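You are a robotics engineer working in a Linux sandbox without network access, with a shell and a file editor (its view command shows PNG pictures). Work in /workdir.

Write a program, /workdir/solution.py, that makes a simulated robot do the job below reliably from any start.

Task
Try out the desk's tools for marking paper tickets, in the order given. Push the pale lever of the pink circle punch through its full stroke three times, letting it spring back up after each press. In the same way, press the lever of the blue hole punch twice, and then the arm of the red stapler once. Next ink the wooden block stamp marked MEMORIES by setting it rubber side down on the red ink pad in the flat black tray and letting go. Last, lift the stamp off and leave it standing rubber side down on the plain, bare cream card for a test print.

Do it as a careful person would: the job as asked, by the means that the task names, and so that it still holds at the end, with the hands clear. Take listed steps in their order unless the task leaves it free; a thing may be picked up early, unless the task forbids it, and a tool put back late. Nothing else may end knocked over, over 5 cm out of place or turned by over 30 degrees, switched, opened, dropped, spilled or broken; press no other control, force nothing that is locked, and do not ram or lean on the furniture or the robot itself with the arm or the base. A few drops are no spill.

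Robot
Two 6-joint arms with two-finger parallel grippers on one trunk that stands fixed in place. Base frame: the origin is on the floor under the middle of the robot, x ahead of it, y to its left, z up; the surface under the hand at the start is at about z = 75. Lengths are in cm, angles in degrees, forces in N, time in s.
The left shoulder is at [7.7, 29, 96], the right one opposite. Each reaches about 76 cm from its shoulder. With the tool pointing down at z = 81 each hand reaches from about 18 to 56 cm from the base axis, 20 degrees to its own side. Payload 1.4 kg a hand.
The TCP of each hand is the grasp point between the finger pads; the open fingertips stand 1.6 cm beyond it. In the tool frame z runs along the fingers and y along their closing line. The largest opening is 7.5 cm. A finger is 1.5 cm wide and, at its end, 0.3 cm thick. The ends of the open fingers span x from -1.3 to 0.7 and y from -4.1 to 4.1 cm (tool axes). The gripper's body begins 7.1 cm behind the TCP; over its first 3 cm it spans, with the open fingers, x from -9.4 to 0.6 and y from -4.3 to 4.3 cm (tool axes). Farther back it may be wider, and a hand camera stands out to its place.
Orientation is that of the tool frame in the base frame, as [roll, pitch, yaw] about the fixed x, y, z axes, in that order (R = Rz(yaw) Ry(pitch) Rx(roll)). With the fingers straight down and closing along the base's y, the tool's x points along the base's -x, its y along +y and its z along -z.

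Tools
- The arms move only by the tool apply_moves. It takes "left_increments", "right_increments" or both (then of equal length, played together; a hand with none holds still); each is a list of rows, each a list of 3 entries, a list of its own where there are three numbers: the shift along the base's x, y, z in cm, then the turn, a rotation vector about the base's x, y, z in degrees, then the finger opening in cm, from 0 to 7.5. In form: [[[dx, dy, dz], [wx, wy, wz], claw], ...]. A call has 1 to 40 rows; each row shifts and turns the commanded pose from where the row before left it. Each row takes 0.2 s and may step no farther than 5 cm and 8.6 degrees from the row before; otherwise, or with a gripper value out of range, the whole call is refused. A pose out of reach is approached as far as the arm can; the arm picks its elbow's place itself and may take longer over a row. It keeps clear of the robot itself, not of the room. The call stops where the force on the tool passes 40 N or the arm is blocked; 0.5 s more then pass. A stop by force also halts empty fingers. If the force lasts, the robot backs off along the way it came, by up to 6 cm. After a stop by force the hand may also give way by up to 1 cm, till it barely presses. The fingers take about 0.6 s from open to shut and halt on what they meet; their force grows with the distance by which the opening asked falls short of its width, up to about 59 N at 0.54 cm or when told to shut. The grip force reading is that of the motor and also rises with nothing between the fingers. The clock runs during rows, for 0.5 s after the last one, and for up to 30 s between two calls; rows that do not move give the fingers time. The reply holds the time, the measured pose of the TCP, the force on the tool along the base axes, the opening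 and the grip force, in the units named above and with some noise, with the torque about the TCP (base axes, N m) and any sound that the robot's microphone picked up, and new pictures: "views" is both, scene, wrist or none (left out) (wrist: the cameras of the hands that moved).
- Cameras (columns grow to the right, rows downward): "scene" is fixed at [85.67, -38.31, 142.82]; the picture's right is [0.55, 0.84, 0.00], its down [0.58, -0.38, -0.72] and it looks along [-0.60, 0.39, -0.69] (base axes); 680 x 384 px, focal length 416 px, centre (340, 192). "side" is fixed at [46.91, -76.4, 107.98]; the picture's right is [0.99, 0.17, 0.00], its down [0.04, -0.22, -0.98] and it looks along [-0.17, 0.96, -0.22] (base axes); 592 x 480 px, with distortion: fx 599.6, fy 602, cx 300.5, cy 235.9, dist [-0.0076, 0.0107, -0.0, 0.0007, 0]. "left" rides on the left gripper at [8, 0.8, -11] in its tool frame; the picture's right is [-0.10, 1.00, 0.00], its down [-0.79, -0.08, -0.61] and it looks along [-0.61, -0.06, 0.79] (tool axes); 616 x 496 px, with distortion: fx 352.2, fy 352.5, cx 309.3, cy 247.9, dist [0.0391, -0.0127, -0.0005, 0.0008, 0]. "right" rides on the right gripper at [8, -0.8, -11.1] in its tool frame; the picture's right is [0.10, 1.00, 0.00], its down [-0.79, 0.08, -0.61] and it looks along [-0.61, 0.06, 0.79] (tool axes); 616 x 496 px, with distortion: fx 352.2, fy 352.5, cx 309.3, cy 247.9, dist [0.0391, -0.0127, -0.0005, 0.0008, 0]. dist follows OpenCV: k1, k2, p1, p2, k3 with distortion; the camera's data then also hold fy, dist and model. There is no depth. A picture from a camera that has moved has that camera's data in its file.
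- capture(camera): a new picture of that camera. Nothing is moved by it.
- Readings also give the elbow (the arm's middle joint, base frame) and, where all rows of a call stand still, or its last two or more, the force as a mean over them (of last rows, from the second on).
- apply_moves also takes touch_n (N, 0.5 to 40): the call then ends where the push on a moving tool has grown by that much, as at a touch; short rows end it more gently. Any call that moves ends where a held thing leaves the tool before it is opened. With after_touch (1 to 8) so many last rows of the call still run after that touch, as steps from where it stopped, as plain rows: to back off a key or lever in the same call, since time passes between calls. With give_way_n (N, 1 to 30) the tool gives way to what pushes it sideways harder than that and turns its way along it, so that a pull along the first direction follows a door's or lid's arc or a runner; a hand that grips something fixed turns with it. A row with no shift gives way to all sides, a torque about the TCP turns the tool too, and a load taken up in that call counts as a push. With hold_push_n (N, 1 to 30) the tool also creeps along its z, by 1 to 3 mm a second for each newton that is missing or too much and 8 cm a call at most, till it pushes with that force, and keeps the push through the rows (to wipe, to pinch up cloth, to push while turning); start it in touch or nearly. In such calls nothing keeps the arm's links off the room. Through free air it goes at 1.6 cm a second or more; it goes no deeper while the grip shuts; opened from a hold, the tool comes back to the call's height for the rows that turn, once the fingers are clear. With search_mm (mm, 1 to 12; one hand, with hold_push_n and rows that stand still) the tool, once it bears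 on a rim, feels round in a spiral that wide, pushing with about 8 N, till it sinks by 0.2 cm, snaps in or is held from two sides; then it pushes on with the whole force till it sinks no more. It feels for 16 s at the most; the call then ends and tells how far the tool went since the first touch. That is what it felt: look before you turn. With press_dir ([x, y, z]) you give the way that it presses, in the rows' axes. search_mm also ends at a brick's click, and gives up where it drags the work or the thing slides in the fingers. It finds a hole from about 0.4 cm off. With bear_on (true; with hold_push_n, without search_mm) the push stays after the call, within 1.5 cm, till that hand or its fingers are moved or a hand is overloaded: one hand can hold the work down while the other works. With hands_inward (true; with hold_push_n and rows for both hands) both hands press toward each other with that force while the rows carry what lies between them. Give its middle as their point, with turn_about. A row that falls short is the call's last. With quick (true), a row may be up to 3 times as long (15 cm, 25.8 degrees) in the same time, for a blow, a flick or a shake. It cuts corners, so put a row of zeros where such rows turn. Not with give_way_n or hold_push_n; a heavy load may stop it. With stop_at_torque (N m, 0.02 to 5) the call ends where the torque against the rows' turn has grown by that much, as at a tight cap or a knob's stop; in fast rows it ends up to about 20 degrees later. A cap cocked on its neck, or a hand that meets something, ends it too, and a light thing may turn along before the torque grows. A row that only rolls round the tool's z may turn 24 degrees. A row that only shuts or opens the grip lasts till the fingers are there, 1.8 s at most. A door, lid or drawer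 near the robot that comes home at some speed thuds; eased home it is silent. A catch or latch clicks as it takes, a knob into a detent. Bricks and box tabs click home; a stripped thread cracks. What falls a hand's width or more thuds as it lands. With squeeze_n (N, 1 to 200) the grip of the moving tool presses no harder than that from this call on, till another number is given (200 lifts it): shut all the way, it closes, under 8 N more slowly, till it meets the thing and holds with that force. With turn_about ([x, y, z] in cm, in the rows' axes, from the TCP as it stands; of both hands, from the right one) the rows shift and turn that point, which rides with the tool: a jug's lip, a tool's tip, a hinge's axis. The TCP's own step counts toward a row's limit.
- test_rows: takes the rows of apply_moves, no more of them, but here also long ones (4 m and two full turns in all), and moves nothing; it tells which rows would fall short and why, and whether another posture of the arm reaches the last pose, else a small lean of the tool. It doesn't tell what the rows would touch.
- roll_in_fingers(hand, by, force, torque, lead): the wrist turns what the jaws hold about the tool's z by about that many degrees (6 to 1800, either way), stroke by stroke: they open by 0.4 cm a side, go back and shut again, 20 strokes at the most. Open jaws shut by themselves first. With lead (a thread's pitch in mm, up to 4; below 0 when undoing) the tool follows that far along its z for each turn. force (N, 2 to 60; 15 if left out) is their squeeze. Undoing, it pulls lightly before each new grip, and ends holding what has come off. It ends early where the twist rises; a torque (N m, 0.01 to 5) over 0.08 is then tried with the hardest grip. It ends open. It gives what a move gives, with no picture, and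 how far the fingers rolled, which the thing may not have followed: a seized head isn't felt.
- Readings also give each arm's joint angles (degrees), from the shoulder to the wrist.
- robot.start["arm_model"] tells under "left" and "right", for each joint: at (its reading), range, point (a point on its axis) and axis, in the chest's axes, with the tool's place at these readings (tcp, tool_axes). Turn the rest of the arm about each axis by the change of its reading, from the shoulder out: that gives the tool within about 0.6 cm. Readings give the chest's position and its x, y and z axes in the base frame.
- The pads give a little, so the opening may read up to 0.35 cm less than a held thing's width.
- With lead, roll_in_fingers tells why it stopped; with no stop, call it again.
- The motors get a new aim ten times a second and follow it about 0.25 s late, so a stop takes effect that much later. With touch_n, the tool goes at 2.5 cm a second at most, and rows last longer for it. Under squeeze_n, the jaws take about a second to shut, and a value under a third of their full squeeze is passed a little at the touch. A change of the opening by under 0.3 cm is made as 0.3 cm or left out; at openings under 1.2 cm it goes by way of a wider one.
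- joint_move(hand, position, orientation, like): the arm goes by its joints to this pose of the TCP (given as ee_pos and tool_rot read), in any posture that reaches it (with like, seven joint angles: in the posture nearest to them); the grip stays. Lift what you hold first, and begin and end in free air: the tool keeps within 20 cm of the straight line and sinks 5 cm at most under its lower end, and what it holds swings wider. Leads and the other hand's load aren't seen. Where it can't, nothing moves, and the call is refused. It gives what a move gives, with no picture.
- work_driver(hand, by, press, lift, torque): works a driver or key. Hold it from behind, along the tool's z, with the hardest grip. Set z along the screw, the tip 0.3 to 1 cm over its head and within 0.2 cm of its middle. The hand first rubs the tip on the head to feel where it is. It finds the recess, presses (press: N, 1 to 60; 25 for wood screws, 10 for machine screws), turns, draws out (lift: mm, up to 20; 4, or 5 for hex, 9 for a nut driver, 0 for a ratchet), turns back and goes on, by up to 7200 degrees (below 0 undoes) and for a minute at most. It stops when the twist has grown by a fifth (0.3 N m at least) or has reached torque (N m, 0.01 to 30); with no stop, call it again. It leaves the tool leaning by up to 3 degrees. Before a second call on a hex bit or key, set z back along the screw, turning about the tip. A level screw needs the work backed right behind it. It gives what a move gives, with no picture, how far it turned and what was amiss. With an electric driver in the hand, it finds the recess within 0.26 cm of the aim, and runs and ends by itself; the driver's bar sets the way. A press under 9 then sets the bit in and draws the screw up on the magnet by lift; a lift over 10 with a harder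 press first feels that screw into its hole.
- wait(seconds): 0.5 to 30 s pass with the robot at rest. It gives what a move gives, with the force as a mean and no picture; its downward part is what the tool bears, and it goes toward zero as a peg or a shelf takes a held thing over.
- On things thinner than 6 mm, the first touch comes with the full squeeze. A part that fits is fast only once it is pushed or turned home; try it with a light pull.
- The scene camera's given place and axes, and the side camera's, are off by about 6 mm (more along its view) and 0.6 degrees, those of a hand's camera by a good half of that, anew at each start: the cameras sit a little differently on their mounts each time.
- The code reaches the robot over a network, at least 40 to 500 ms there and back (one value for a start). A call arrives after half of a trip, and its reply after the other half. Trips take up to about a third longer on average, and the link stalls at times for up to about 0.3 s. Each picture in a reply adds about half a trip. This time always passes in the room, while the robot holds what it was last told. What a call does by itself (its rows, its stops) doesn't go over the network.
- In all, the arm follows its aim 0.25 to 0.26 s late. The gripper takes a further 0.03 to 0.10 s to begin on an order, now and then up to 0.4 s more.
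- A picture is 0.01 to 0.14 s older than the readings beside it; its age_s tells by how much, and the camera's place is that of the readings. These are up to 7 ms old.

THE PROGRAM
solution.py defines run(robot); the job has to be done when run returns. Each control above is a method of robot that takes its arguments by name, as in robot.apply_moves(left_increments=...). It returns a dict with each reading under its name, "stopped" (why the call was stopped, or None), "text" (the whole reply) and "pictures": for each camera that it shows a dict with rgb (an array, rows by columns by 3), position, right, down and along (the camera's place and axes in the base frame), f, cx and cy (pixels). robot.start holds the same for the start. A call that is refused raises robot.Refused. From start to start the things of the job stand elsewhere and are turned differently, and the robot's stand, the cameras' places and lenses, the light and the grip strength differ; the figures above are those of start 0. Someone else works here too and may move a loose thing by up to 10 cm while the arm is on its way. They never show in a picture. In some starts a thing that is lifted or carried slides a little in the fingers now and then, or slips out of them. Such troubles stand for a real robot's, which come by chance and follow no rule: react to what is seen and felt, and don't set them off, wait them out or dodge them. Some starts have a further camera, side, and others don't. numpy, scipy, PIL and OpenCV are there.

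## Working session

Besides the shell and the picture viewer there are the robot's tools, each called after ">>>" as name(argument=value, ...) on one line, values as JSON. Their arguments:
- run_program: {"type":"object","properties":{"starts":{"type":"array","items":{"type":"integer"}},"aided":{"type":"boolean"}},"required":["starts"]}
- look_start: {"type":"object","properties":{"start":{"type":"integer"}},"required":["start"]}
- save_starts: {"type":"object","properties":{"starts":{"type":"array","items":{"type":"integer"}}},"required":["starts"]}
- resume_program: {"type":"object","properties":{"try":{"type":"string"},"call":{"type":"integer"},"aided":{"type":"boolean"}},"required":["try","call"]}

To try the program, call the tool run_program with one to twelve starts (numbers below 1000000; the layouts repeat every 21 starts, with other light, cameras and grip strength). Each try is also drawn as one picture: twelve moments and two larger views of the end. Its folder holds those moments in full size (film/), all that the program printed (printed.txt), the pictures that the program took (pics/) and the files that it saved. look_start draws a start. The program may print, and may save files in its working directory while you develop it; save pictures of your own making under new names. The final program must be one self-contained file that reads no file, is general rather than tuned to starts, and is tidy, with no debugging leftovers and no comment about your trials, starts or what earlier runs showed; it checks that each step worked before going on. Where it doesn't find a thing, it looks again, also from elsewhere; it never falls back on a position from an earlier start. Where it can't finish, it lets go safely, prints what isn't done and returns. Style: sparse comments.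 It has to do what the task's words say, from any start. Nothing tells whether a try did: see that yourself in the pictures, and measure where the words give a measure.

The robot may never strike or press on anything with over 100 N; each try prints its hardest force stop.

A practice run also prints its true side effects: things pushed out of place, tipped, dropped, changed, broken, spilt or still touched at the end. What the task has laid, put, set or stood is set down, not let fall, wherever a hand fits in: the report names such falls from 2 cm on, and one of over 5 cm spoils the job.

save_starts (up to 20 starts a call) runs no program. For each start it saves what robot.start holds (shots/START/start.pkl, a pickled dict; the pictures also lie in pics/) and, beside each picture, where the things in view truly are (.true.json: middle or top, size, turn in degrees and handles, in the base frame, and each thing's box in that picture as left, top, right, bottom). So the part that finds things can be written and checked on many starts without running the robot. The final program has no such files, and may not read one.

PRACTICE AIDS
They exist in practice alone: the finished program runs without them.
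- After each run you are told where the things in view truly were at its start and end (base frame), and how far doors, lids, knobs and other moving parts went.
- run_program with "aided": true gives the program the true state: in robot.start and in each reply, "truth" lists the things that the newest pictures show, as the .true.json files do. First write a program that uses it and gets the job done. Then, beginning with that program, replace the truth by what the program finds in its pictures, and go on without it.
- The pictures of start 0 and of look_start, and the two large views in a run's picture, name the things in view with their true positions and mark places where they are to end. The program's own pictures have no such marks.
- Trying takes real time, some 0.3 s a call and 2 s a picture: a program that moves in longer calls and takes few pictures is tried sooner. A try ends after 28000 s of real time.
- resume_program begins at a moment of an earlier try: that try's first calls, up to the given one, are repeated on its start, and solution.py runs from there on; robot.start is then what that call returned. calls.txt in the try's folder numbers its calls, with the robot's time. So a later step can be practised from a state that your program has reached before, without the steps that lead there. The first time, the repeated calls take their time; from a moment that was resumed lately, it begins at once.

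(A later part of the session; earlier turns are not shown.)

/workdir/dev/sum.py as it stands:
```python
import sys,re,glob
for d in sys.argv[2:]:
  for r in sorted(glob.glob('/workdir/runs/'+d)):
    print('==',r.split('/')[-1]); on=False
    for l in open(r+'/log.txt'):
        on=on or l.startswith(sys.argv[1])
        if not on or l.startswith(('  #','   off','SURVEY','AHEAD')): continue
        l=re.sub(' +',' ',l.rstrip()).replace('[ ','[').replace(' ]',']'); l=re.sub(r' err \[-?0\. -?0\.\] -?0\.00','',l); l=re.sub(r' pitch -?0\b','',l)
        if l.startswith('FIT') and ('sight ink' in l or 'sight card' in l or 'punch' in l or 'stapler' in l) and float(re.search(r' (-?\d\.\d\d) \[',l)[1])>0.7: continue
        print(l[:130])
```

>>> run_program(starts=[23,6,15])

```text
start 23: the program ran to its end; ended at 159 s after 101 calls; force stops 0; side effects: none; picture: runs/016_start23/film.png
truly, at the start (base frame, cm): punch lever middle [44.5, -5.0, 80.8], turned to -14.0 degrees (shut -14.0, open 0.0); hole punch lever middle [43.0, -22.0, 80.8], turned to -0.0 degrees (shut 0.0, open 16.0); stapler arm middle [42.0, 9.9, 79.1], turned to -0.0 degrees (shut 0.0, open 9.0); rubber stamp middle [27.1, 27.2, 76.2], turned -20.0 degrees; red ink pad middle [46.9, 34.2, 75.8], turned 81.0 degrees; card middle [58.3, -17.5, 75.0], turned 112.0 degrees; stapler middle [42.0, 10.0, 76.6], turned -90.0 degrees; punch ram middle [44.0, -5.0, 78.8], slid to 1.22 (shut -0.1, open 1.4); card strip middle [41.2, -7.0, 76.2], turned -90.0 degrees; circle punch middle [42.8, -5.0, 77.5], turned -90.0 degrees; hole punch middle [44.0, -22.0, 76.9], turned -90.0 degrees; card strip middle [58.0, -36.5, 75.0], turned -93.0 degrees; self-adhesive button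 middle [62.1, 27.5, 75.4], turned -70.0 degrees
truly, at the end (base frame, cm): punch lever middle [44.5, -5.0, 80.8], turned to -14.0 degrees (shut -14.0, open 0.0); hole punch lever middle [43.0, -22.0, 80.8], turned to -0.0 degrees (shut 0.0, open 16.0); stapler arm middle [42.0, 9.9, 79.1], turned to -0.0 degrees (shut 0.0, open 9.0); rubber stamp middle [58.7, -17.8, 76.3], turned -106.0 degrees; red ink pad middle [45.4, 35.1, 75.8], turned 80.0 degrees; card middle [58.6, -17.3, 75.0], turned 110.0 degrees; hole punch middle [44.0, -22.0, 76.9], turned -90.0 degrees; stapler middle [42.0, 10.0, 76.6], turned -90.0 degrees; card strip middle [41.2, -7.0, 76.2], turned -90.0 degrees; card strip middle [58.0, -36.5, 75.0], turned -93.0 degrees; punch ram middle [44.0, -5.0, 78.8], slid to 1.22 (shut -0.1, open 1.4); circle punch middle [42.8, -5.0, 77.5], turned -90.0 degrees; self-adhesive button middle [62.1, 27.5, 75.4], turned -70.0 degrees; short piece of twine middle [64.1, 28.7, 75.3]; film strip paper middle [59.3, 53.9, 75.0], its own corners [[56.6, 54.8, 75.0], [57.7, 51.6, 75.0], [62.0, 53.1, 75.0], [61.0, 56.3, 75.0]], 100% lying open; black paper offcut middle [56.6, 58.6, 75.0], its own corners [[52.5, 59.2, 75.0], [55.8, 55.1, 75.0], [60.4, 57.5, 75.0], [57.6, 62.7, 75.0]], 100% lying open
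truly, parts that move: punch lever turns from -14 (shut) to 0 (open) degrees: -14 at the start, -14 to -14 on the way, -14 at the end; hole punch lever turns from 0 (shut) to 16 (open) degrees: -0 at the start, -0 to -0 on the way, -0 at the end; stapler arm turns from 0 (shut) to 9 (open) degrees: -0 at the start, -0 to -0 on the way, -0 at the end; punch ram slides from -1 (shut) to 14 (open) mm: 12.2 at the start, 12.2 to 12.2 on the way, 12.2 at the end

start 6: the program ran to its end; ended at 182 s after 107 calls; force stops 0; side effects: none; picture: runs/016_start6/film.png
truly, at the start (base frame, cm): punch lever middle [49.5, 0.0, 80.8], turned to -14.0 degrees (shut -14.0, open 0.0); hole punch lever middle [48.0, -17.0, 80.8], turned to -0.0 degrees (shut 0.0, open 16.0); stapler arm middle [47.0, 14.8, 79.1], turned to -0.0 degrees (shut 0.0, open 9.0); rubber stamp middle [30.4, 39.0, 76.2], turned -56.0 degrees; red ink pad middle [49.5, 43.0, 75.8], turned -89.0 degrees; card middle [62.9, -6.1, 75.0], turned 83.0 degrees; stapler middle [47.0, 15.0, 76.6], turned -90.0 degrees; punch ram middle [49.0, 0.0, 78.8], slid to 1.22 (shut -0.1, open 1.4); hole punch middle [49.0, -17.0, 76.9], turned -90.0 degrees; card strip middle [46.2, -2.0, 76.2], turned -90.0 degrees; circle punch middle [47.9, 0.0, 77.5], turned -90.0 degrees; card strip middle [63.0, -31.5, 75.0], turned -93.0 degrees
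truly, at the end (base frame, cm): punch lever middle [49.5, 0.0, 80.8], turned to -14.0 degrees (shut -14.0, open 0.0); hole punch lever middle [48.0, -17.0, 80.8], turned to -0.0 degrees (shut 0.0, open 16.0); stapler arm middle [47.0, 14.8, 79.1], turned to -0.0 degrees (shut 0.0, open 9.0); rubber stamp middle [63.3, -6.2, 76.3], turned -112.0 degrees; red ink pad middle [49.6, 43.0, 75.8], turned -89.0 degrees; card middle [63.2, -5.8, 75.0], turned 83.0 degrees; stapler middle [47.0, 15.0, 76.6], turned -90.0 degrees; hole punch middle [49.0, -17.0, 76.9], turned -90.0 degrees; card strip middle [63.0, -31.5, 75.0], turned -93.0 degrees; card strip middle [46.2, -2.0, 76.2], turned -90.0 degrees; punch ram middle [49.0, 0.0, 78.8], slid to 1.22 (shut -0.1, open 1.4); self-adhesive button middle [67.1, 32.5, 75.4], turned -70.0 degrees
truly, parts that move: punch lever turns from -14 (shut) to 0 (open) degrees: -14 at the start, -14 to -14 on the way, -14 at the end; hole punch lever turns from 0 (shut) to 16 (open) degrees: -0 at the start, -0 to -0 on the way, -0 at the end; stapler arm turns from 0 (shut) to 9 (open) degrees: -0 at the start, -0 to -0 on the way, -0 at the end; punch ram slides from -1 (shut) to 14 (open) mm: 12.2 at the start, 12.2 to 12.2 on the way, 12.2 at the end

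start 15: the program ran to its end; ended at 167 s after 106 calls; force stops 0; side effects: none; picture: runs/016_start15/film.png
truly, at the start (base frame, cm): punch lever middle [49.5, -10.0, 80.8], turned to -14.0 degrees (shut -14.0, open 0.0); hole punch lever middle [48.0, -27.0, 80.8], turned to -0.0 degrees (shut 0.0, open 16.0); stapler arm middle [47.0, 4.9, 79.1], turned to -0.0 degrees (shut 0.0, open 9.0); rubber stamp middle [36.4, 33.3, 76.2], turned -25.0 degrees; red ink pad middle [51.7, 25.6, 75.8], turned -74.0 degrees; card middle [62.7, -9.3, 75.0], turned 176.0 degrees; stapler middle [47.0, 5.0, 76.6], turned -90.0 degrees; hole punch middle [49.0, -27.0, 76.9], turned -90.0 degrees; punch ram middle [49.0, -10.0, 78.8], slid to 1.22 (shut -0.1, open 1.4); card strip middle [46.2, -12.0, 76.2], turned -90.0 degrees; circle punch middle [47.9, -10.0, 77.5], turned -90.0 degrees; card strip middle [63.0, -41.5, 75.0], turned -93.0 degrees; self-adhesive button middle [67.1, 22.5, 75.4], turned -70.0 degrees
truly, at the end (base frame, cm): punch lever middle [49.5, -10.0, 80.8], turned to -14.0 degrees (shut -14.0, open 0.0); hole punch lever middle [48.0, -27.0, 80.8], turned to -0.0 degrees (shut 0.0, open 16.0); stapler arm middle [47.0, 4.9, 79.1], turned to -0.0 degrees (shut 0.0, open 9.0); rubber stamp middle [63.6, -9.3, 76.3], turned -110.0 degrees; red ink pad middle [51.7, 25.6, 75.8], turned -75.0 degrees; card middle [63.2, -8.8, 75.0], turned 175.0 degrees; hole punch middle [49.0, -27.0, 76.9], turned -90.0 degrees; card strip middle [46.2, -12.0, 76.2], turned -90.0 degrees; punch ram middle [49.0, -10.0, 78.8], slid to 1.22 (shut -0.1, open 1.4); circle punch middle [47.9, -10.0, 77.5], turned -90.0 degrees; stapler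 middle [47.0, 5.0, 76.6], turned -90.0 degrees; card strip middle [63.0, -41.5, 75.0], turned -93.0 degrees; black paper offcut middle [61.6, 53.6, 75.0], its own corners [[57.5, 54.3, 75.0], [60.8, 50.1, 75.0], [65.4, 52.5, 75.0], [62.6, 57.7, 75.0]], 100% lying open
truly, parts that move: punch lever turns from -14 (shut) to 0 (open) degrees: -14 at the start, -14 to -14 on the way, -14 at the end; hole punch lever turns from 0 (shut) to 16 (open) degrees: -0 at the start, -0 to -0 on the way, -0 at the end; stapler arm turns from 0 (shut) to 9 (open) degrees: -0 at the start, -0 to -0 on the way, -0 at the end; punch ram slides from -1 (shut) to 14 (open) mm: 12.2 at the start, 12.2 to 12.2 on the way, 12.2 at the end
```

```bash
cd /workdir; python3 dev/sum.py GRIP '016_*'
```

```text
== 016_start15
GRIP 0.1s left [0. 0. 2.1] head -24 tilt 0 w3 direct 0.01 handing inf
FIT 1 sight stamp 0.97 [36.77 33.46 75.] yaw -26 err [-0.78 0.13] 0.09
GRIP 0.1s left [0. 0. 2.1] head -26 tilt 0 w3 direct 0.01 handing inf
FIT 2 sight stamp 0.96 [36.52 33.45 75.] yaw -26 err [0.04 0.19] -0.01
CLOSE left grip [0. 0. 2.1] head 0 tilt -0 F [1.5, -0.6, 2.6] w 2.92
FIT 3 hold stamp 0.90 [36.01 33.44 77.05] yaw -27 pitch 1
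 grip [0.05 0.02 2.06] head 1 tilt -2
FIT 6 hold stamp 0.85 [52.49 26.1 80.5] yaw -77
 grip [0.02 0.04 2.09] head 0 tilt -2
DOWN miss -0.03 head -76 tilt -1 room [3.74] leeway 4.6
FIT 7 sight stamp 0.97 [52.62 26.1 76.6] yaw -75
GRIP 0.4s left [-2.1 0. 2.1] head -75 tilt 50 w3 direct 3.13 handing 1.26
FIT 8 sight stamp 0.96 [52.56 26.13 76.6] yaw -74
GRIP 0.3s left [-2.1 0. 2.1] head -74 tilt 50 w3 direct 2.28 handing 1.22
FIT 9 sight stamp 0.86 [52.4 25.66 76.6] yaw -75
CLOSE left grip [-2.1 0. 2.1] head 0 tilt 50 F [-1.3, 0.4, 2.4] w 2.9
FIT 10 hold stamp 0.94 [52.36 26.01 79.71] yaw -75 pitch -2
 grip [-1.81 0.02 2.06] head 0 tilt 52
MEET 0.7s [34. 3. 79.] -90.00000000000001
FIT 11 hold stamp 0.95 [34.36 3.01 79.66] yaw -90
 grip [-1.82 0.01 2.1] head 0 tilt 52
FIT 12 held stamp 0.91 [34.29 4.66 78.99] yaw -88 pitch 10 err [0.58 -0.29] 0.17
FIT 13 held stamp 0.96 [34.43 4.28 79.06] yaw -88 pitch 10 err [-0.1 0.9] -0.36
CLOSE right grip [2.2 0. 2.1] head -180 tilt 65 F [-0.8, -1.8, 1.0] w 2.92
FIT 14 hold stamp 0.94 [34.31 4.96 78.82] yaw -88 pitch 6
 grip [2.81 0.01 2.22] head 180 tilt 61
FIT 17 hold stamp 0.88 [63.2 -9.07 79.24] yaw -108 pitch 8
 grip [2.95 0.03 2.21] head 180 tilt 58
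DOWN miss -0.76 head 73 tilt 52 room [1.31] leeway 3.5
FIT 18 sight stamp* 0.86 [63.88 -8.97 75.] yaw -114
== 016_start23
GRIP 0.1s left [0. 0. 2.1] head -23 tilt 0 w3 direct 0.00 handing inf
FIT 1 sight stamp 0.96 [26.34 27.44 75.] yaw -19 err [-0.18 -0.62] 0.31
GRIP 0.1s left [0. 0. 2.1] head -19 tilt -0 w3 direct 0.00 handing inf
FIT 2 sight stamp 0.96 [26.93 27.41 75.] yaw -20 err [0.2 -0.96] 0.05
CLOSE left grip [0. 0. 2.1] head 0 tilt -0 F [0.4, -0.2, 3.2] w 2.9
FIT 3 hold stamp 0.87 [27.11 27.22 77.8] yaw -20 pitch -1
 grip [-0.16 0. 1.89] head 0 tilt 2
FIT 6 hold stamp 0.75 [46.54 33.94 80.18] yaw 59
 grip [-0.2 0.03 1.91] head -0 tilt 2
DOWN miss 0.16 head 59 tilt 2 room [8.03] leeway 6.0
FIT 7 sight stamp 0.98 [45.58 34.79 76.6] yaw 58
GRIP 0.5s left [-2.1 0. 2.1] head 58 tilt 55 w3 direct 1.83 handing 0.63
FIT 8 sight stamp 0.97 [45.52 35.18 76.6] yaw 58
GRIP 0.5s left [-2.1 0. 2.1] head 58 tilt 55 w3 direct 1.69 handing 0.63
FIT 9 sight stamp* 0.88 [46.21 35.47 76.6] yaw 57
CLOSE left grip [-2.1 0. 2.1] head 0 tilt 55 F [-1.8, 0.2, 1.8] w 2.93
FIT 10 hold stamp 0.94 [45.6 35.79 78.54] yaw 58 pitch -1
 grip [-2.32 0.07 1.91] head -1 tilt 56
MEET 0.7s [28. 9. 79.] -90.00000000000001
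FIT 11 hold stamp 0.94 [28.12 9.19 79.35] yaw -90
 grip [-2.1 0.09 1.92] head -1 tilt 56
FIT 12 held stamp 0.67 [28.1 7.16 78.57] yaw -89 pitch -3 err [0.12 -0.28] 0.20
FIT 13 held stamp* 0.91 [28.3 8.42 78.63] yaw -89 pitch -3 err [-0.09 -0.06] -0.08
CLOSE right grip [2.2 0. 2.1] head -180 tilt 45 F [-1.0, -2.1, 0.4] w 2.93
FIT 14 hold stamp* 0.94 [28.41 8.19 78.86] yaw -89 pitch -2
 grip [1.91 -0.03 1.79] head 180 tilt 45
FIT 17 hold stamp* 0.94 [57.96 -18.65 78.39] yaw -105
 grip [2. -0.03 1.81] head 179 tilt 45
DOWN miss 0.51 head 75 tilt 46 room [3.05] leeway 4.8
FIT 18 sight stamp 0.76 [58.69 -19.09 75.] yaw -105
== 016_start6
GRIP 0.1s left [0. 0. 2.1] head -57 tilt -0 w3 direct 0.00 handing inf
FIT 1 sight stamp 0.97 [30.34 38.82 75.] yaw -56 err [-0.14 -0.94] 0.35
GRIP 0.0s left [0. 0. 2.1] head -56 tilt -0 w3 direct 0.00 handing inf
FIT 2 sight stamp 0.97 [30.46 38.93 75.] yaw -56 err [-0.1 -0.83] -0.07
CLOSE left grip [0. 0. 2.1] head 0 tilt -0 F [-0.3, -0.3, 0.4] w 2.9
FIT 3 hold stamp 0.96 [30.18 38.83 77.47] yaw -56
 grip [-0.2 0.03 2.04] head 0 tilt -1
FIT 6 hold stamp 0.85 [49.63 43.2 80.58] yaw 92
 grip [-0.23 0.06 2.14] head 0 tilt -2
DOWN miss -0.29 head 92 tilt -3 room [7.41] leeway 4.6
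FIT 7 sight stamp 0.96 [49.69 43.11 76.6] yaw 92
GRIP 0.7s left [-2.1 0. 2.1] head 92 tilt 50 w3 direct 3.27 handing 0.87
FIT 8 sight stamp 0.98 [49.62 43.23 76.6] yaw 91
GRIP 0.6s left [-2.1 0. 2.1] head 91 tilt 50 w3 direct 3.25 handing 0.87
FIT 9 sight stamp 0.86 [49.75 43.65 76.6] yaw 91
CLOSE left grip [-2.1 0. 2.1] head 0 tilt 50 F [2.3, -0.2, 1.1] w 2.9
FIT 10 hold stamp 0.99 [49.68 44.16 79.78] yaw 91 pitch -1
 grip [-2.57 0.01 1.67] head -0 tilt 51
MEET 0.9s [31. 6. 79.] -90.00000000000001
FIT 11 hold stamp 0.99 [31.19 5.92 79.42] yaw -90
 grip [-2.53 0. 1.68] head -0 tilt 51
FIT 12 held stamp 0.91 [30.7 7.31 79.47] yaw -89 pitch 9 err [0.31 -0.33] -0.01
FIT 13 held stamp 0.94 [30.88 6.95 79.53] yaw -89 pitch 9 err [0.17 0.08] -0.15
CLOSE right grip [2.2 0. 2.1] head -180 tilt 61 F [-1.3, -2.1, 1.5] w 2.9
FIT 14 hold stamp 0.95 [31.01 7.24 79.07] yaw -89 pitch 9
 grip [2.36 0. 2.67] head 180 tilt 61
FIT 17 hold stamp 0.94 [63.19 -6.24 79.25] yaw -112 pitch 10
 grip [2.52 -0. 2.69] head -180 tilt 61
DOWN miss -1.04 head 69 tilt 52 room [1.33] leeway 3.9
FIT 18 sight stamp* 0.87 [63.57 -5.76 75.] yaw -112
```

```bash
cd /workdir; grep -n "FIT [4-7] \|DOWN" runs/016_start23/log.txt | cut -c1-160; awk '/FIT 6/,/FIT 7/' runs/016_start23/log.txt | cut -c1-200
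```

```text
30:FIT 4 sight ink pad 0.95 [46.71 34.   75.  ] yaw 81 pitch -0 err [ 0.54 -0.76] -0.08
36:FIT 5 sight ink pad 0.94 [46.95 33.92 75.  ] yaw 81 pitch -0 err [-0.13 -0.66] 0.28
39:FIT 6 hold stamp 0.75 [46.54 33.94 80.18] yaw 59 pitch -0 err [-0. -0.] 0.00
48:DOWN miss 0.16 head 59 tilt 2 room [8.03] leeway 6.0
53:FIT 7 sight ink pad 0.87 [45.34 35.03 75.  ] yaw 80 pitch -0 err [ 1.07 -0.52] -0.27
54:FIT 7 sight stamp 0.98 [45.58 34.79 76.6 ] yaw 58 pitch 0 err [-0. -0.] -0.00
126:DOWN miss 0.51 head 75 tilt 46 room [3.05] leeway 4.8
FIT 6 hold stamp 0.75 [46.54 33.94 80.18] yaw 59 pitch -0 err [-0. -0.] 0.00
    grip [-0.2   0.03  1.91] head -0 tilt 2
  #30 t45 steer<put<stand_stamp l 3 [ 0.42 -0.03 -2.07] p [46.6, 33.72, 79.36] F [-3.8, 0.7, 1.0] w 2.9 
  #31 t47 lower<lower<set_down l 3 [ 0.   0.  -0.4] p [46.75, 33.68, 79.07] F [-1.9, 0.19, 1.5] w 2.9 
  #32 t48 lower<lower<set_down l 3 [ 0.   0.  -0.4] p [46.8, 33.69, 78.79] F [-1.97, 0.22, 1.2] w 2.9 
  #33 t49 lower<lower<set_down l 3 [ 0.   0.  -0.4] p [46.91, 33.68, 78.27] F [-1.61, 0.07, 1.59] w 2.9 
  #34 t50 lower<lower<set_down l 3 [ 0.   0.  -0.4] p [46.97, 33.7, 78.11] F [1.26, 0.9, 2.91] w 2.9 
  #35 t51 lower<lower<set_down l 3 [ 0.   0.  -0.4] p [46.99, 33.7, 78.1] F [-3.56, -0.31, 4.24] w 2.9 
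  #36 t52 lower<lower<set_down l 3 [0.   0.   0.54] p [46.99, 33.69, 78.12] F [-1.04, 0.43, 1.51] w 2.9 
DOWN miss 0.16 head 59 tilt 2 room [8.03] leeway 6.0
  #37 t54 set_fingers<let_go<put l 4 [0. 0. 0.] p [47.1, 33.66, 78.16] F [-5.01, -0.39, 1.79] w 7.5 
  #38 t56 steer<rise<let_go l 6 [0. 0. 5.] p [46.31, 33.53, 81.79] F [-1.3, 1.1, -1.8] w 7.5 
  #39 t57 steer<rise<let_go l 3 [0.79 0.13 1.37] p [47.21, 33.61, 83.25] F [-1.2, 0.5, -2.4] w 7.5 
  #41 t0 capture<view<sight left   p None F None w None 
FIT 7 sight ink pad 0.87 [45.34 35.03 75.  ] yaw 80 pitch -0 err [ 1.07 -0.52] -0.27
```

>>> run_program(starts=[21,3,26,39,20,33,17,9])

```text
start 21: the program ran to its end; ended at 183 s after 99 calls; force stops 0; side effects: none; picture: runs/017_start21/film.png
truly, at the start (base frame, cm): punch lever middle [44.5, -5.0, 80.8], turned to -14.0 degrees (shut -14.0, open 0.0); hole punch lever middle [43.0, -22.0, 80.8], turned to -0.0 degrees (shut 0.0, open 16.0); stapler arm middle [42.0, 9.9, 79.1], turned to -0.0 degrees (shut 0.0, open 9.0); rubber stamp middle [32.0, 9.4, 76.2], turned 145.0 degrees; red ink pad middle [45.7, 26.4, 75.8], turned -137.0 degrees; card middle [57.5, -10.5, 75.0], turned 89.0 degrees; punch ram middle [44.0, -5.0, 78.8], slid to 1.22 (shut -0.1, open 1.4); card strip middle [41.2, -7.0, 76.2], turned -90.0 degrees; hole punch middle [44.0, -22.0, 76.9], turned -90.0 degrees; circle punch middle [42.8, -5.0, 77.5], turned -90.0 degrees; stapler middle [42.0, 10.0, 76.6], turned -90.0 degrees; card strip middle [58.0, -36.5, 75.0], turned -93.0 degrees; self-adhesive button middle [66.5, -18.5, 75.3], turned -40.0 degrees; self-adhesive button middle [67.0, -8.5, 75.3], turned -90.0 degrees; self-adhesive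 button middle [67.5, -13.5, 75.3], turned -65.0 degrees; self-adhesive button middle [67.5, -23.5, 75.3], turned -15.0 degrees
truly, at the end (base frame, cm): punch lever middle [44.5, -5.0, 80.8], turned to -14.0 degrees (shut -14.0, open 0.0); hole punch lever middle [43.0, -22.0, 80.8], turned to -0.0 degrees (shut 0.0, open 16.0); stapler arm middle [42.0, 9.9, 79.1], turned to -0.0 degrees (shut 0.0, open 9.0); rubber stamp middle [57.8, -10.8, 76.3], turned -98.0 degrees; red ink pad middle [45.6, 26.4, 75.8], turned -137.0 degrees; card middle [57.7, -10.4, 75.0], turned 89.0 degrees; hole punch middle [44.0, -22.0, 76.9], turned -90.0 degrees; stapler middle [42.0, 10.0, 76.6], turned -90.0 degrees; card strip middle [41.2, -7.0, 76.2], turned -90.0 degrees; card strip middle [58.0, -36.5, 75.0], turned -93.0 degrees; punch ram middle [44.0, -5.0, 78.8], slid to 1.22 (shut -0.1, open 1.4); circle punch middle [42.8, -5.0, 77.5], turned -90.0 degrees; self-adhesive button middle [62.1, 27.5, 75.4], turned -70.0 degrees; short piece of twine middle [64.1, 28.7, 75.3]; film strip paper middle [59.3, 53.9, 75.0], its own corners [[56.6, 54.8, 75.0], [57.7, 51.6, 75.0], [62.0, 53.1, 75.0], [61.0, 56.3, 75.0]], 100% lying open; black paper offcut middle [56.6, 58.6, 75.0], its own corners [[52.5, 59.2, 75.0], [55.8, 55.1, 75.0], [60.4, 57.5, 75.0], [57.6, 62.7, 75.0]], 100% lying open
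truly, parts that move: punch lever turns from -14 (shut) to 0 (open) degrees: -14 at the start, -14 to -14 on the way, -14 at the end; hole punch lever turns from 0 (shut) to 16 (open) degrees: -0 at the start, -0 to -0 on the way, -0 at the end; stapler arm turns from 0 (shut) to 9 (open) degrees: -0 at the start, -0 to -0 on the way, -0 at the end; punch ram slides from -1 (shut) to 14 (open) mm: 12.2 at the start, 12.2 to 12.2 on the way, 12.2 at the end
Trying again: the stamp has slid in the fingers.

start 3: the program ran to its end; ended at 185 s after 110 calls; force stops 0; side effects: none; picture: runs/017_start3/film.png
truly, at the start (base frame, cm): punch lever middle [49.5, -5.0, 80.8], turned to -14.0 degrees (shut -14.0, open 0.0); hole punch lever middle [48.0, -22.0, 80.8], turned to -0.0 degrees (shut 0.0, open 16.0); stapler arm middle [47.0, 9.8, 79.1], turned to -0.0 degrees (shut 0.0, open 9.0); rubber stamp middle [38.4, 16.5, 76.2], turned -28.0 degrees; red ink pad middle [49.6, 29.5, 75.8], turned -51.0 degrees; card middle [62.5, -4.0, 75.0], turned 80.0 degrees; stapler middle [47.0, 10.0, 76.6], turned -90.0 degrees; punch ram middle [49.0, -5.0, 78.8], slid to 1.22 (shut -0.1, open 1.4); hole punch middle [49.0, -22.0, 76.9], turned -90.0 degrees; card strip middle [46.2, -7.0, 76.2], turned -90.0 degrees; circle punch middle [47.8, -5.0, 77.5], turned -90.0 degrees; card strip middle [63.0, -36.5, 75.0], turned -93.0 degrees
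truly, at the end (base frame, cm): punch lever middle [49.5, -5.0, 80.8], turned to -14.0 degrees (shut -14.0, open 0.0); hole punch lever middle [48.0, -22.0, 80.8], turned to -0.0 degrees (shut 0.0, open 16.0); stapler arm middle [47.0, 9.8, 79.1], turned to -0.0 degrees (shut 0.0, open 9.0); rubber stamp middle [62.3, -4.9, 76.3], turned -107.0 degrees; red ink pad middle [48.3, 28.2, 75.8], turned -52.0 degrees; card middle [62.3, -3.8, 75.0], turned 81.0 degrees; hole punch middle [49.0, -22.0, 76.9], turned -90.0 degrees; stapler middle [47.0, 10.0, 76.6], turned -90.0 degrees; card strip middle [46.2, -7.0, 76.2], turned -90.0 degrees; punch ram middle [49.0, -5.0, 78.8], slid to 1.22 (shut -0.1, open 1.4); circle punch middle [47.8, -5.0, 77.5], turned -90.0 degrees; card strip middle [63.0, -36.5, 75.0], turned -93.0 degrees; self-adhesive button middle [67.1, 27.5, 75.4], turned -70.0 degrees
truly, parts that move: punch lever turns from -14 (shut) to 0 (open) degrees: -14 at the start, -14 to -14 on the way, -14 at the end; hole punch lever turns from 0 (shut) to 16 (open) degrees: -0 at the start, -0 to -0 on the way, -0 at the end; stapler arm turns from 0 (shut) to 9 (open) degrees: -0 at the start, -0 to -0 on the way, -0 at the end; punch ram slides from -1 (shut) to 14 (open) mm: 12.2 at the start, 12.2 to 12.2 on the way, 12.2 at the end

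start 26: the program ran to its end; ended at 209 s after 107 calls; force stops 0; side effects: none; picture: runs/017_start26/film.png
truly, at the start (base frame, cm): punch lever middle [49.5, -5.0, 80.8], turned to -14.0 degrees (shut -14.0, open 0.0); hole punch lever middle [48.0, -22.0, 80.8], turned to -0.0 degrees (shut 0.0, open 16.0); stapler arm middle [47.0, 9.8, 79.1], turned to -0.0 degrees (shut 0.0, open 9.0); rubber stamp middle [31.3, 30.9, 76.2], turned 3.0 degrees; red ink pad middle [41.7, 29.0, 75.8], turned -122.0 degrees; card middle [62.9, -10.9, 75.0], turned 113.0 degrees; stapler middle [47.0, 10.0, 76.6], turned -90.0 degrees; hole punch middle [49.0, -22.0, 76.9], turned -90.0 degrees; punch ram middle [49.0, -5.0, 78.8], slid to 1.22 (shut -0.1, open 1.4); card strip middle [46.2, -7.0, 76.2], turned -90.0 degrees; circle punch middle [47.8, -5.0, 77.5], turned -90.0 degrees; card strip middle [63.0, -36.5, 75.0], turned -93.0 degrees
truly, at the end (base frame, cm): punch lever middle [49.5, -5.0, 80.8], turned to -14.0 degrees (shut -14.0, open 0.0); hole punch lever middle [48.0, -22.0, 80.8], turned to -0.0 degrees (shut 0.0, open 16.0); stapler arm middle [47.0, 9.8, 79.1], turned to -0.0 degrees (shut 0.0, open 9.0); rubber stamp middle [63.4, -11.7, 76.3], turned 68.0 degrees; red ink pad middle [41.8, 29.0, 75.8], turned -121.0 degrees; card middle [63.0, -10.8, 75.0], turned 113.0 degrees; hole punch middle [49.0, -22.0, 76.9], turned -90.0 degrees; card strip middle [46.2, -7.0, 76.2], turned -90.0 degrees; stapler middle [47.0, 10.0, 76.6], turned -90.0 degrees; punch ram middle [49.0, -5.0, 78.8], slid to 1.22 (shut -0.1, open 1.4); card strip middle [63.0, -36.5, 75.0], turned -93.0 degrees; black paper offcut middle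 [61.6, 58.6, 75.0], its own corners [[57.5, 59.2, 75.0], [60.8, 55.1, 75.0], [65.4, 57.5, 75.0], [62.6, 62.7, 75.0]], 100% lying open; circle punch middle [47.8, -5.0, 77.5], turned -90.0 degrees; film strip paper middle [64.3, 53.9, 75.0], its own corners [[61.6, 54.8, 75.0], [62.7, 51.6, 75.0], [67.0, 53.1, 75.0], [66.0, 56.3, 75.0]], 100% lying open; paper camera middle [64.3, 56.2, 75.2], its own corners [[62.5, 58.4, 75.2], [61.4, 55.8, 75.2], [66.1, 53.9, 75.2], [67.2, 56.5, 75.3]], 100% lying open; self-adhesive button middle [67.1, 27.5, 75.4], turned -70.0 degrees
truly, parts that move: punch lever turns from -14 (shut) to 0 (open) degrees: -14 at the start, -14 to -14 on the way, -14 at the end; hole punch lever turns from 0 (shut) to 16 (open) degrees: -0 at the start, -0 to -0 on the way, -0 at the end; stapler arm turns from 0 (shut) to 9 (open) degrees: -0 at the start, -0 to -0 on the way, -0 at the end; punch ram slides from -1 (shut) to 14 (open) mm: 12.2 at the start, 12.2 to 12.2 on the way, 12.2 at the end
Trying again: the stamp has been moved.
Trying again: the stamp has slid in the fingers.
Trying again: the right arm was stopped: stopped in row 9 (right hand): the arm was blocked (hand on the other arm); the commanded pose is now the measured one.

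start 39: the program ran to its end; ended at 132 s after 83 calls; force stops 0; side effects: none; picture: runs/017_start39/film.png
truly, at the start (base frame, cm): punch lever middle [44.5, -10.0, 80.8], turned to -14.0 degrees (shut -14.0, open 0.0); hole punch lever middle [43.0, -27.0, 80.8], turned to -0.0 degrees (shut 0.0, open 16.0); stapler arm middle [42.0, 4.9, 79.1], turned to -0.0 degrees (shut 0.0, open 9.0); rubber stamp middle [40.3, 30.8, 76.2], turned -157.0 degrees; red ink pad middle [43.1, 21.4, 75.8], turned 34.0 degrees; card middle [60.6, -12.2, 75.0], turned 94.0 degrees; stapler middle [42.0, 5.0, 76.6], turned -90.0 degrees; hole punch middle [44.0, -27.0, 76.9], turned -90.0 degrees; punch ram middle [44.0, -10.0, 78.8], slid to 1.22 (shut -0.1, open 1.4); circle punch middle [42.9, -10.0, 77.5], turned -90.0 degrees; card strip middle [41.2, -12.0, 76.2], turned -90.0 degrees; card strip middle [58.0, -41.5, 75.0], turned -93.0 degrees; self-adhesive button middle [62.1, 22.5, 75.4], turned -70.0 degrees; short piece of twine middle [64.1, 23.7, 75.3]; heart sticker middle [65.3, 20.0, 75.2], turned -90.0 degrees
truly, at the end (base frame, cm): punch lever middle [44.5, -10.0, 80.8], turned to -14.0 degrees (shut -14.0, open 0.0); hole punch lever middle [43.0, -27.0, 80.8], turned to -0.0 degrees (shut 0.0, open 16.0); stapler arm middle [42.0, 4.9, 79.1], turned to -0.0 degrees (shut 0.0, open 9.0); rubber stamp middle [60.9, -12.4, 76.3], turned -108.0 degrees; red ink pad middle [43.1, 21.0, 75.8], turned 34.0 degrees; card middle [60.7, -12.2, 75.0], turned 94.0 degrees; hole punch middle [44.0, -27.0, 76.9], turned -90.0 degrees; card strip middle [41.2, -12.0, 76.2], turned -90.0 degrees; punch ram middle [44.0, -10.0,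 78.8], slid to 1.22 (shut -0.1, open 1.4); circle punch middle [42.9, -10.0, 77.5], turned -90.0 degrees; card strip middle [58.0, -41.5, 75.0], turned -93.0 degrees; stapler middle [42.0, 5.0, 76.6], turned -90.0 degrees; black paper offcut middle [56.6, 53.6, 75.0], its own corners [[52.5, 54.3, 75.0], [55.8, 50.1, 75.0], [60.4, 52.5, 75.0], [57.6, 57.7, 75.0]], 100% lying open; film strip paper middle [59.3, 49.0, 75.0], its own corners [[56.6, 49.8, 75.0], [57.7, 46.6, 75.0], [62.0, 48.1, 75.0], [61.0, 51.4, 75.0]], 100% lying open; paper camera middle [59.3, 51.2, 75.2], its own corners [[57.5, 53.4, 75.2], [56.4, 50.8, 75.2], [61.1, 49.0, 75.2], [62.2, 51.5, 75.3]], 100% lying open; self-adhesive button middle [62.1, 22.5, 75.4], turned -70.0 degrees
truly, parts that move: punch lever turns from -14 (shut) to 0 (open) degrees: -14 at the start, -14 to -14 on the way, -14 at the end; hole punch lever turns from 0 (shut) to 16 (open) degrees: -0 at the start, -0 to -0 on the way, -0 at the end; stapler arm turns from 0 (shut) to 9 (open) degrees: -0 at the start, -0 to -0 on the way, -0 at the end; punch ram slides from -1 (shut) to 14 (open) mm: 12.2 at the start, 12.2 to 12.2 on the way, 12.2 at the end

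start 20: the program ran to its end; ended at 126 s after 80 calls; force stops 0; side effects: none; picture: runs/017_start20/film.png
truly, at the start (base frame, cm): punch lever middle [49.5, -5.0, 80.8], turned to -14.0 degrees (shut -14.0, open 0.0); hole punch lever middle [48.0, -22.0, 80.8], turned to -0.0 degrees (shut 0.0, open 16.0); stapler arm middle [47.0, 9.8, 79.1], turned to -0.0 degrees (shut 0.0, open 9.0); rubber stamp middle [41.4, 18.8, 76.2], turned 69.0 degrees; red ink pad middle [45.5, 37.6, 75.8], turned 20.0 degrees; card middle [68.9, -2.0, 75.0], turned -4.0 degrees; stapler middle [47.0, 10.0, 76.6], turned -90.0 degrees; punch ram middle [49.0, -5.0, 78.8], slid to 1.22 (shut -0.1, open 1.4); card strip middle [46.2, -7.0, 76.2], turned -90.0 degrees; circle punch middle [47.8, -5.0, 77.5], turned -90.0 degrees; hole punch middle [49.0, -22.0, 76.9], turned -90.0 degrees; card strip middle [63.0, -36.5, 75.0], turned -93.0 degrees
truly, at the end (base frame, cm): punch lever middle [49.5, -5.0, 80.8], turned to -14.0 degrees (shut -14.0, open 0.0); hole punch lever middle [48.0, -22.0, 80.8], turned to -0.0 degrees (shut 0.0, open 16.0); stapler arm middle [47.0, 9.8, 79.1], turned to -0.0 degrees (shut 0.0, open 9.0); rubber stamp middle [67.8, -2.0, 76.3], turned -27.0 degrees; red ink pad middle [45.6, 37.4, 75.8], turned 21.0 degrees; card middle [69.3, -2.2, 75.0], turned -4.0 degrees; hole punch middle [49.0, -22.0, 76.9], turned -90.0 degrees; card strip middle [46.2, -7.0, 76.2], turned -90.0 degrees; stapler middle [47.0, 10.0, 76.6], turned -90.0 degrees; punch ram middle [49.0, -5.0, 78.8], slid to 1.22 (shut -0.1, open 1.4); card strip middle [63.0, -36.5, 75.0], turned -93.0 degrees; circle punch middle [47.8, -5.0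, 77.5], turned -90.0 degrees
truly, parts that move: punch lever turns from -14 (shut) to 0 (open) degrees: -14 at the start, -14 to -14 on the way, -14 at the end; hole punch lever turns from 0 (shut) to 16 (open) degrees: -0 at the start, -0 to -0 on the way, -0 at the end; stapler arm turns from 0 (shut) to 9 (open) degrees: -0 at the start, -0 to -0 on the way, -0 at the end; punch ram slides from -1 (shut) to 14 (open) mm: 12.2 at the start, 12.2 to 12.2 on the way, 12.2 at the end

start 33: the program ran to its end; ended at 177 s after 88 calls; force stops 0; side effects: none; picture: runs/017_start33/film.png
truly, at the start (base frame, cm): punch lever middle [39.5, 0.0, 80.8], turned to -14.0 degrees (shut -14.0, open 0.0); hole punch lever middle [38.0, -17.0, 80.8], turned to -0.0 degrees (shut 0.0, open 16.0); stapler arm middle [37.0, 14.9, 79.1], turned to -0.0 degrees (shut 0.0, open 9.0); rubber stamp middle [31.1, 15.0, 76.2], turned -98.0 degrees; red ink pad middle [33.8, 36.0, 75.8], turned -162.0 degrees; card middle [54.5, -16.4, 75.0], turned -111.0 degrees; punch ram middle [39.0, 0.0, 78.8], slid to 1.22 (shut -0.1, open 1.4); stapler middle [37.0, 15.0, 76.6], turned -90.0 degrees; card strip middle [36.2, -2.0, 76.2], turned -90.0 degrees; circle punch middle [37.9, 0.0, 77.5], turned -90.0 degrees; hole punch middle [39.0, -17.0, 76.9], turned -90.0 degrees; self-adhesive button middle [57.1, 32.5, 75.4], turned -70.0 degrees; short piece of twine middle [59.1, 33.7, 75.3]; heart sticker middle [60.3, 30.0, 75.2], turned -90.0 degrees; long piece of twine middle [62.8, 22.0, 75.5]; ticket booth sticker middle [63.3, 16.9, 75.6], turned -90.0 degrees
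truly, at the end (base frame, cm): punch lever middle [39.5, 0.0, 80.8], turned to -14.0 degrees (shut -14.0, open 0.0); hole punch lever middle [38.0, -17.0, 80.8], turned to -0.0 degrees (shut 0.0, open 16.0); stapler arm middle [37.0, 14.9, 79.1], turned to -0.0 degrees (shut 0.0, open 9.0); rubber stamp middle [54.6, -16.0, 76.3], turned 55.0 degrees; red ink pad middle [33.7, 35.9, 75.8], turned -162.0 degrees; card middle [54.8, -16.6, 75.0], turned -110.0 degrees; hole punch middle [39.0, -17.0, 76.9], turned -90.0 degrees; stapler middle [37.0, 15.0, 76.6], turned -90.0 degrees; card strip middle [53.0, -31.5, 75.0], turned -93.0 degrees; self-adhesive button middle [57.1, 32.5, 75.4], turned -70.0 degrees; short piece of twine middle [59.1, 33.7, 75.3]; card strip middle [36.2, -2.0, 76.2], turned -90.0 degrees; heart sticker middle [60.3, 30.0, 75.2], turned -90.0 degrees; punch ram middle [39.0, 0.0, 78.8], slid to 1.22 (shut -0.1, open 1.4); circle punch middle [37.9, 0.0, 77.5], turned -90.0 degrees; film strip paper middle [54.3, 59.0, 75.0], its own corners [[51.6, 59.8, 75.0], [52.7, 56.6, 75.0], [57.0, 58.1, 75.0], [56.0, 61.4, 75.0]], 100% lying open
truly, parts that move: punch lever turns from -14 (shut) to 0 (open) degrees: -14 at the start, -14 to -14 on the way, -14 at the end; hole punch lever turns from 0 (shut) to 16 (open) degrees: -0 at the start, -0 to -0 on the way, -0 at the end; stapler arm turns from 0 (shut) to 9 (open) degrees: -0 at the start, -0 to -0 on the way, -0 at the end; punch ram slides from -1 (shut) to 14 (open) mm: 12.2 at the start, 12.2 to 12.2 on the way, 12.2 at the end
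Trying again: the stamp has been moved.

start 17: the program ran to its end; ended at 191 s after 101 calls; force stops 0; side effects: none; picture: runs/017_start17/film.png
truly, at the start (base frame, cm): punch lever middle [44.5, -10.0, 80.8], turned to -14.0 degrees (shut -14.0, open 0.0); hole punch lever middle [43.0, -27.0, 80.8], turned to -0.0 degrees (shut 0.0, open 16.0); stapler arm middle [42.0, 4.9, 79.1], turned to -0.0 degrees (shut 0.0, open 9.0); rubber stamp middle [28.8, 11.3, 76.2], turned -128.0 degrees; red ink pad middle [41.5, 28.9, 75.8], turned -82.0 degrees; card middle [58.2, -10.6, 75.0], turned -26.0 degrees; punch ram middle [44.0, -10.0, 78.8], slid to 1.22 (shut -0.1, open 1.4); card strip middle [41.2, -12.0, 76.2], turned -90.0 degrees; stapler middle [42.0, 5.0, 76.6], turned -90.0 degrees; circle punch middle [42.8, -10.0, 77.5], turned -90.0 degrees; hole punch middle [44.0, -27.0, 76.9], turned -90.0 degrees
truly, at the end (base frame, cm): punch lever middle [44.5, -10.0, 80.8], turned to -14.0 degrees (shut -14.0, open 0.0); hole punch lever middle [43.0, -27.0, 80.8], turned to -0.0 degrees (shut 0.0, open 16.0); stapler arm middle [42.0, 4.9, 79.1], turned to -0.0 degrees (shut 0.0, open 9.0); rubber stamp middle [58.6, -10.9, 76.3], turned 79.0 degrees; red ink pad middle [41.7, 28.9, 75.8], turned -82.0 degrees; card middle [58.4, -10.3, 75.0], turned -26.0 degrees; hole punch middle [44.0, -27.0, 76.9], turned -90.0 degrees; card strip middle [41.2, -12.0, 76.2], turned -90.0 degrees; punch ram middle [44.0, -10.0, 78.8], slid to 1.22 (shut -0.1, open 1.4); circle punch middle [42.8, -10.0, 77.5], turned -90.0 degrees; card strip middle [58.0, -41.5, 75.0], turned -93.0 degrees; stapler middle [42.0, 5.0, 76.6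], turned -90.0 degrees; self-adhesive button middle [62.1, 22.5, 75.4], turned -70.0 degrees; short piece of twine middle [64.1, 23.7, 75.3]
truly, parts that move: punch lever turns from -14 (shut) to 0 (open) degrees: -14 at the start, -14 to -14 on the way, -14 at the end; hole punch lever turns from 0 (shut) to 16 (open) degrees: -0 at the start, -0 to -0 on the way, -0 at the end; stapler arm turns from 0 (shut) to 9 (open) degrees: -0 at the start, -0 to -0 on the way, -0 at the end; punch ram slides from -1 (shut) to 14 (open) mm: 12.2 at the start, 12.2 to 12.2 on the way, 12.2 at the end

start 9: the program ran to its end; ended at 155 s after 82 calls; force stops 0; side effects: none; picture: runs/017_start9/film.png
truly, at the start (base frame, cm): punch lever middle [49.5, -10.0, 80.8], turned to -14.0 degrees (shut -14.0, open 0.0); hole punch lever middle [48.0, -27.0, 80.8], turned to -0.0 degrees (shut 0.0, open 16.0); stapler arm middle [47.0, 4.8, 79.1], turned to -0.0 degrees (shut 0.0, open 9.0); rubber stamp middle [41.9, 31.0, 76.2], turned 171.0 degrees; red ink pad middle [48.3, 23.7, 75.8], turned 7.0 degrees; card middle [63.7, -6.4, 75.0], turned -47.0 degrees; stapler middle [47.0, 5.0, 76.6], turned -90.0 degrees; hole punch middle [49.0, -27.0, 76.9], turned -90.0 degrees; punch ram middle [49.0, -10.0, 78.8], slid to 1.22 (shut -0.1, open 1.4); card strip middle [46.2, -12.0, 76.2], turned -90.0 degrees; circle punch middle [47.8, -10.0, 77.5], turned -90.0 degrees; card strip middle [63.0, -41.5, 75.0], turned -93.0 degrees
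truly, at the end (base frame, cm): punch lever middle [49.5, -10.0, 80.8], turned to -14.0 degrees (shut -14.0, open 0.0); hole punch lever middle [48.0, -27.0, 80.8], turned to -0.0 degrees (shut 0.0, open 16.0); stapler arm middle [47.0, 4.8, 79.1], turned to -0.0 degrees (shut 0.0, open 9.0); rubber stamp middle [63.9, -6.3, 76.3], turned 133.0 degrees; red ink pad middle [48.3, 23.6, 75.8], turned 8.0 degrees; card middle [64.3, -6.7, 75.0], turned -48.0 degrees; hole punch middle [49.0, -27.0, 76.9], turned -90.0 degrees; card strip middle [46.2, -12.0, 76.2], turned -90.0 degrees; punch ram middle [49.0, -10.0, 78.8], slid to 1.22 (shut -0.1, open 1.4); circle punch middle [47.8, -10.0, 77.5], turned -90.0 degrees; card strip middle [63.0, -41.5, 75.0], turned -93.0 degrees; stapler middle [47.0, 5.0, 76.6], turned -90.0 degrees
truly, parts that move: punch lever turns from -14 (shut) to 0 (open) degrees: -14 at the start, -14 to -14 on the way, -14 at the end; hole punch lever turns from 0 (shut) to 16 (open) degrees: -0 at the start, -0 to -0 on the way, -0 at the end; stapler arm turns from 0 (shut) to 9 (open) degrees: -0 at the start, -0 to -0 on the way, -0 at the end; punch ram slides from -1 (shut) to 14 (open) mm: 12.2 at the start, 12.2 to 12.2 on the way, 12.2 at the end
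```

```bash
cd /workdir; python3 dev/sum.py GRIP '017_start26'; grep -n -B8 -A6 "SAYS Trying again: the right" runs/017_start26/log.txt | cut -c1-220
```

```text
== 017_start26
GRIP 0.1s left [0. 0. 2.1] head 2 tilt 0 w3 direct 0.00 handing inf
FIT 1 sight stamp 0.96 [30.87 31.15 75.] yaw 2 err [-0.2 -0.41] 0.04
GRIP 0.1s left [0. 0. 2.1] head 2 tilt -0 w3 direct 0.00 handing inf
FIT 2 sight stamp 0.97 [32. 25.78 75.] yaw 10 err [0.27 -0.58] 0.34
SAYS Trying again: the stamp has been moved.
GRIP 0.1s left [0. 0. 2.1] head 10 tilt -0 w3 direct 0.00 handing inf
FIT 3 sight stamp 0.96 [32.04 26.01 75.] yaw 9 err [-0.5 -0.44] -0.30
GRIP 0.1s left [0. 0. 2.1] head 9 tilt -0 w3 direct 0.00 handing inf
FIT 4 sight stamp 0.97 [32.18 25.89 75.] yaw 9 err [-0.75 0.02] 0.17
CLOSE left grip [0. 0. 2.1] head 0 tilt -0 F [2.6, 0.0, 1.5] w 2.9
FIT 5 hold stamp 0.87 [31.6 26.01 77.42] yaw 10 pitch 1
 grip [-0.15 0.04 1.94] head -1 tilt -2
FIT 8 hold stamp 0.90 [41.89 28.97 78.76] yaw 57 pitch -1
 grip [-0.18 0.02 2.95] head -0 tilt -4
SAYS Trying again: the stamp has slid in the fingers.
FIT 9 hold stamp 0.92 [41.15 28.82 81.87] yaw 57 pitch -4
 grip [-0.19 -0.04 2.88] head 0 tilt -3
FIT 12 hold stamp 0.94 [42.27 27.85 80.47] yaw 57 pitch 5
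 grip [-0.14 0.02 3.12] head 0 tilt -6
DOWN miss -0.25 head 57 tilt -6 room [7.8] leeway 5.6
FIT 13 sight stamp 0.95 [41.82 28.22 76.6] yaw 56
GRIP 0.4s right [-2.1 0. 2.1] head 56 tilt 50 w3 direct 0.37 handing 12.36
SAYS Trying again: the right arm was stopped: stopped in row 9 (right hand): the arm was blocked (hand on the other arm); the comm
GRIP 0.5s right [-2.1 0. 2.1] head 56 tilt 50 w3 direct 0.37 handing 12.36
FIT 14 sight stamp 0.96 [42.21 28.98 76.6] yaw 58
GRIP 0.2s right [-1.5 0. 2.1] head 58 tilt 55 w3 direct 0.60 handing 10.09
FIT 15 sight stamp 0.90 [42.28 29.23 76.6] yaw 58
CLOSE right grip [-1.5 0. 2.1] head 0 tilt 55 F [1.3, 2.7, 1.6] w 2.9
FIT 16 hold stamp 0.92 [42.3 29. 79.58] yaw 58 pitch 2
 grip [-1.02 -0.06 2.28] head 0 tilt 54
FIT 19 hold stamp 0.93 [63.19 -11.73 78.9] yaw 66 pitch -2
 grip [-0.9 -0.05 2.24] head 0 tilt 53
DOWN miss -0.12 head 68 tilt 51 room [1.93] leeway 3.0
FIT 20 sight stamp* 0.84 [63.56 -11.09 75.] yaw 67
84-FIT 13 sight ink pad 0.83 [41.86 28.57 75.  ] yaw 57 pitch -0 err [ 1.29 -0.91] 0.08
85-FIT 13 sight stamp 0.95 [41.82 28.22 76.6 ] yaw 56 pitch -0 err [ 0. -0.] 0.00
86-   off [ 0.01 -0.01  0.  ] [-4.14 -5.73 -0.01] change 0.10103491364114835
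87-GRIP 0.4s right [-2.1  0.   2.1] head 56 tilt 50 w3 direct 0.37 handing 12.36
88-  #61 t106 travel<park<look_from_afar l 24 [-13.12   6.31  14.72] p [28.31, 34.38, 98.52] F [-1.5, -0.2, -1.2] w 7.46 
89-  #62 t115 travel<look_from_afar<pick r 38 [ 7.94 55.67  0.  ] p [35.93, 20.9, 98.46] F [-2.5, -4.3, -1.1] w 7.49 
90-  #63 t118 steer<travel<look_from_afar r 13 [  1.71   2.98 -12.77] p [38.53, 26.6, 93.67] F [-6.7, -12.9, 8.8] w 7.49 
91-  #64 t122 steer<travel<look_from_afar r 9 [-0.89 -2.72 -7.98] p [39.25, 28.3, 91.95] F [-5.4, -10.3, -1.4] w 7.49 stops so far: 1 stopped in row 9 (right hand): the arm was blocked (hand on the other arm); the comman
92:SAYS Trying again: the right arm was stopped: stopped in row 9 (right hand): the arm was blocked (hand on the other arm); the commanded pose is now the measured one.
93-  #65 t130 travel<park<draw_back r 40 [-11.24 -62.78   6.05] p [28.34, -34.56, 97.76] F [3.7, -0.1, 1.7] w 7.49 stops so far: 1
94-GRIP 0.5s right [-2.1  0.   2.1] head 56 tilt 50 w3 direct 0.37 handing 12.36
95-  #66 t140 travel<look_from_afar<pick r 40 [ 7.78 55.86  0.  ] p [35.96, 21.14, 98.47] F [3.6, 7.1, 3.2] w 7.49 stops so far: 1
96-  #67 t143 steer<travel<look_from_afar r 12 [  1.68   2.74 -12.78] p [37.45, 24.05, 86.09] F [-2.7, -3.8, 1.0] w 7.49 stops so far: 1
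97-  #69 t0 capture<view<sight right   p None F None w None 
98-FIT 14 sight ink pad 0.83 [42.03 29.27 75.  ] yaw 58 pitch -0 err [ 0.03 -3.05] -0.38
```

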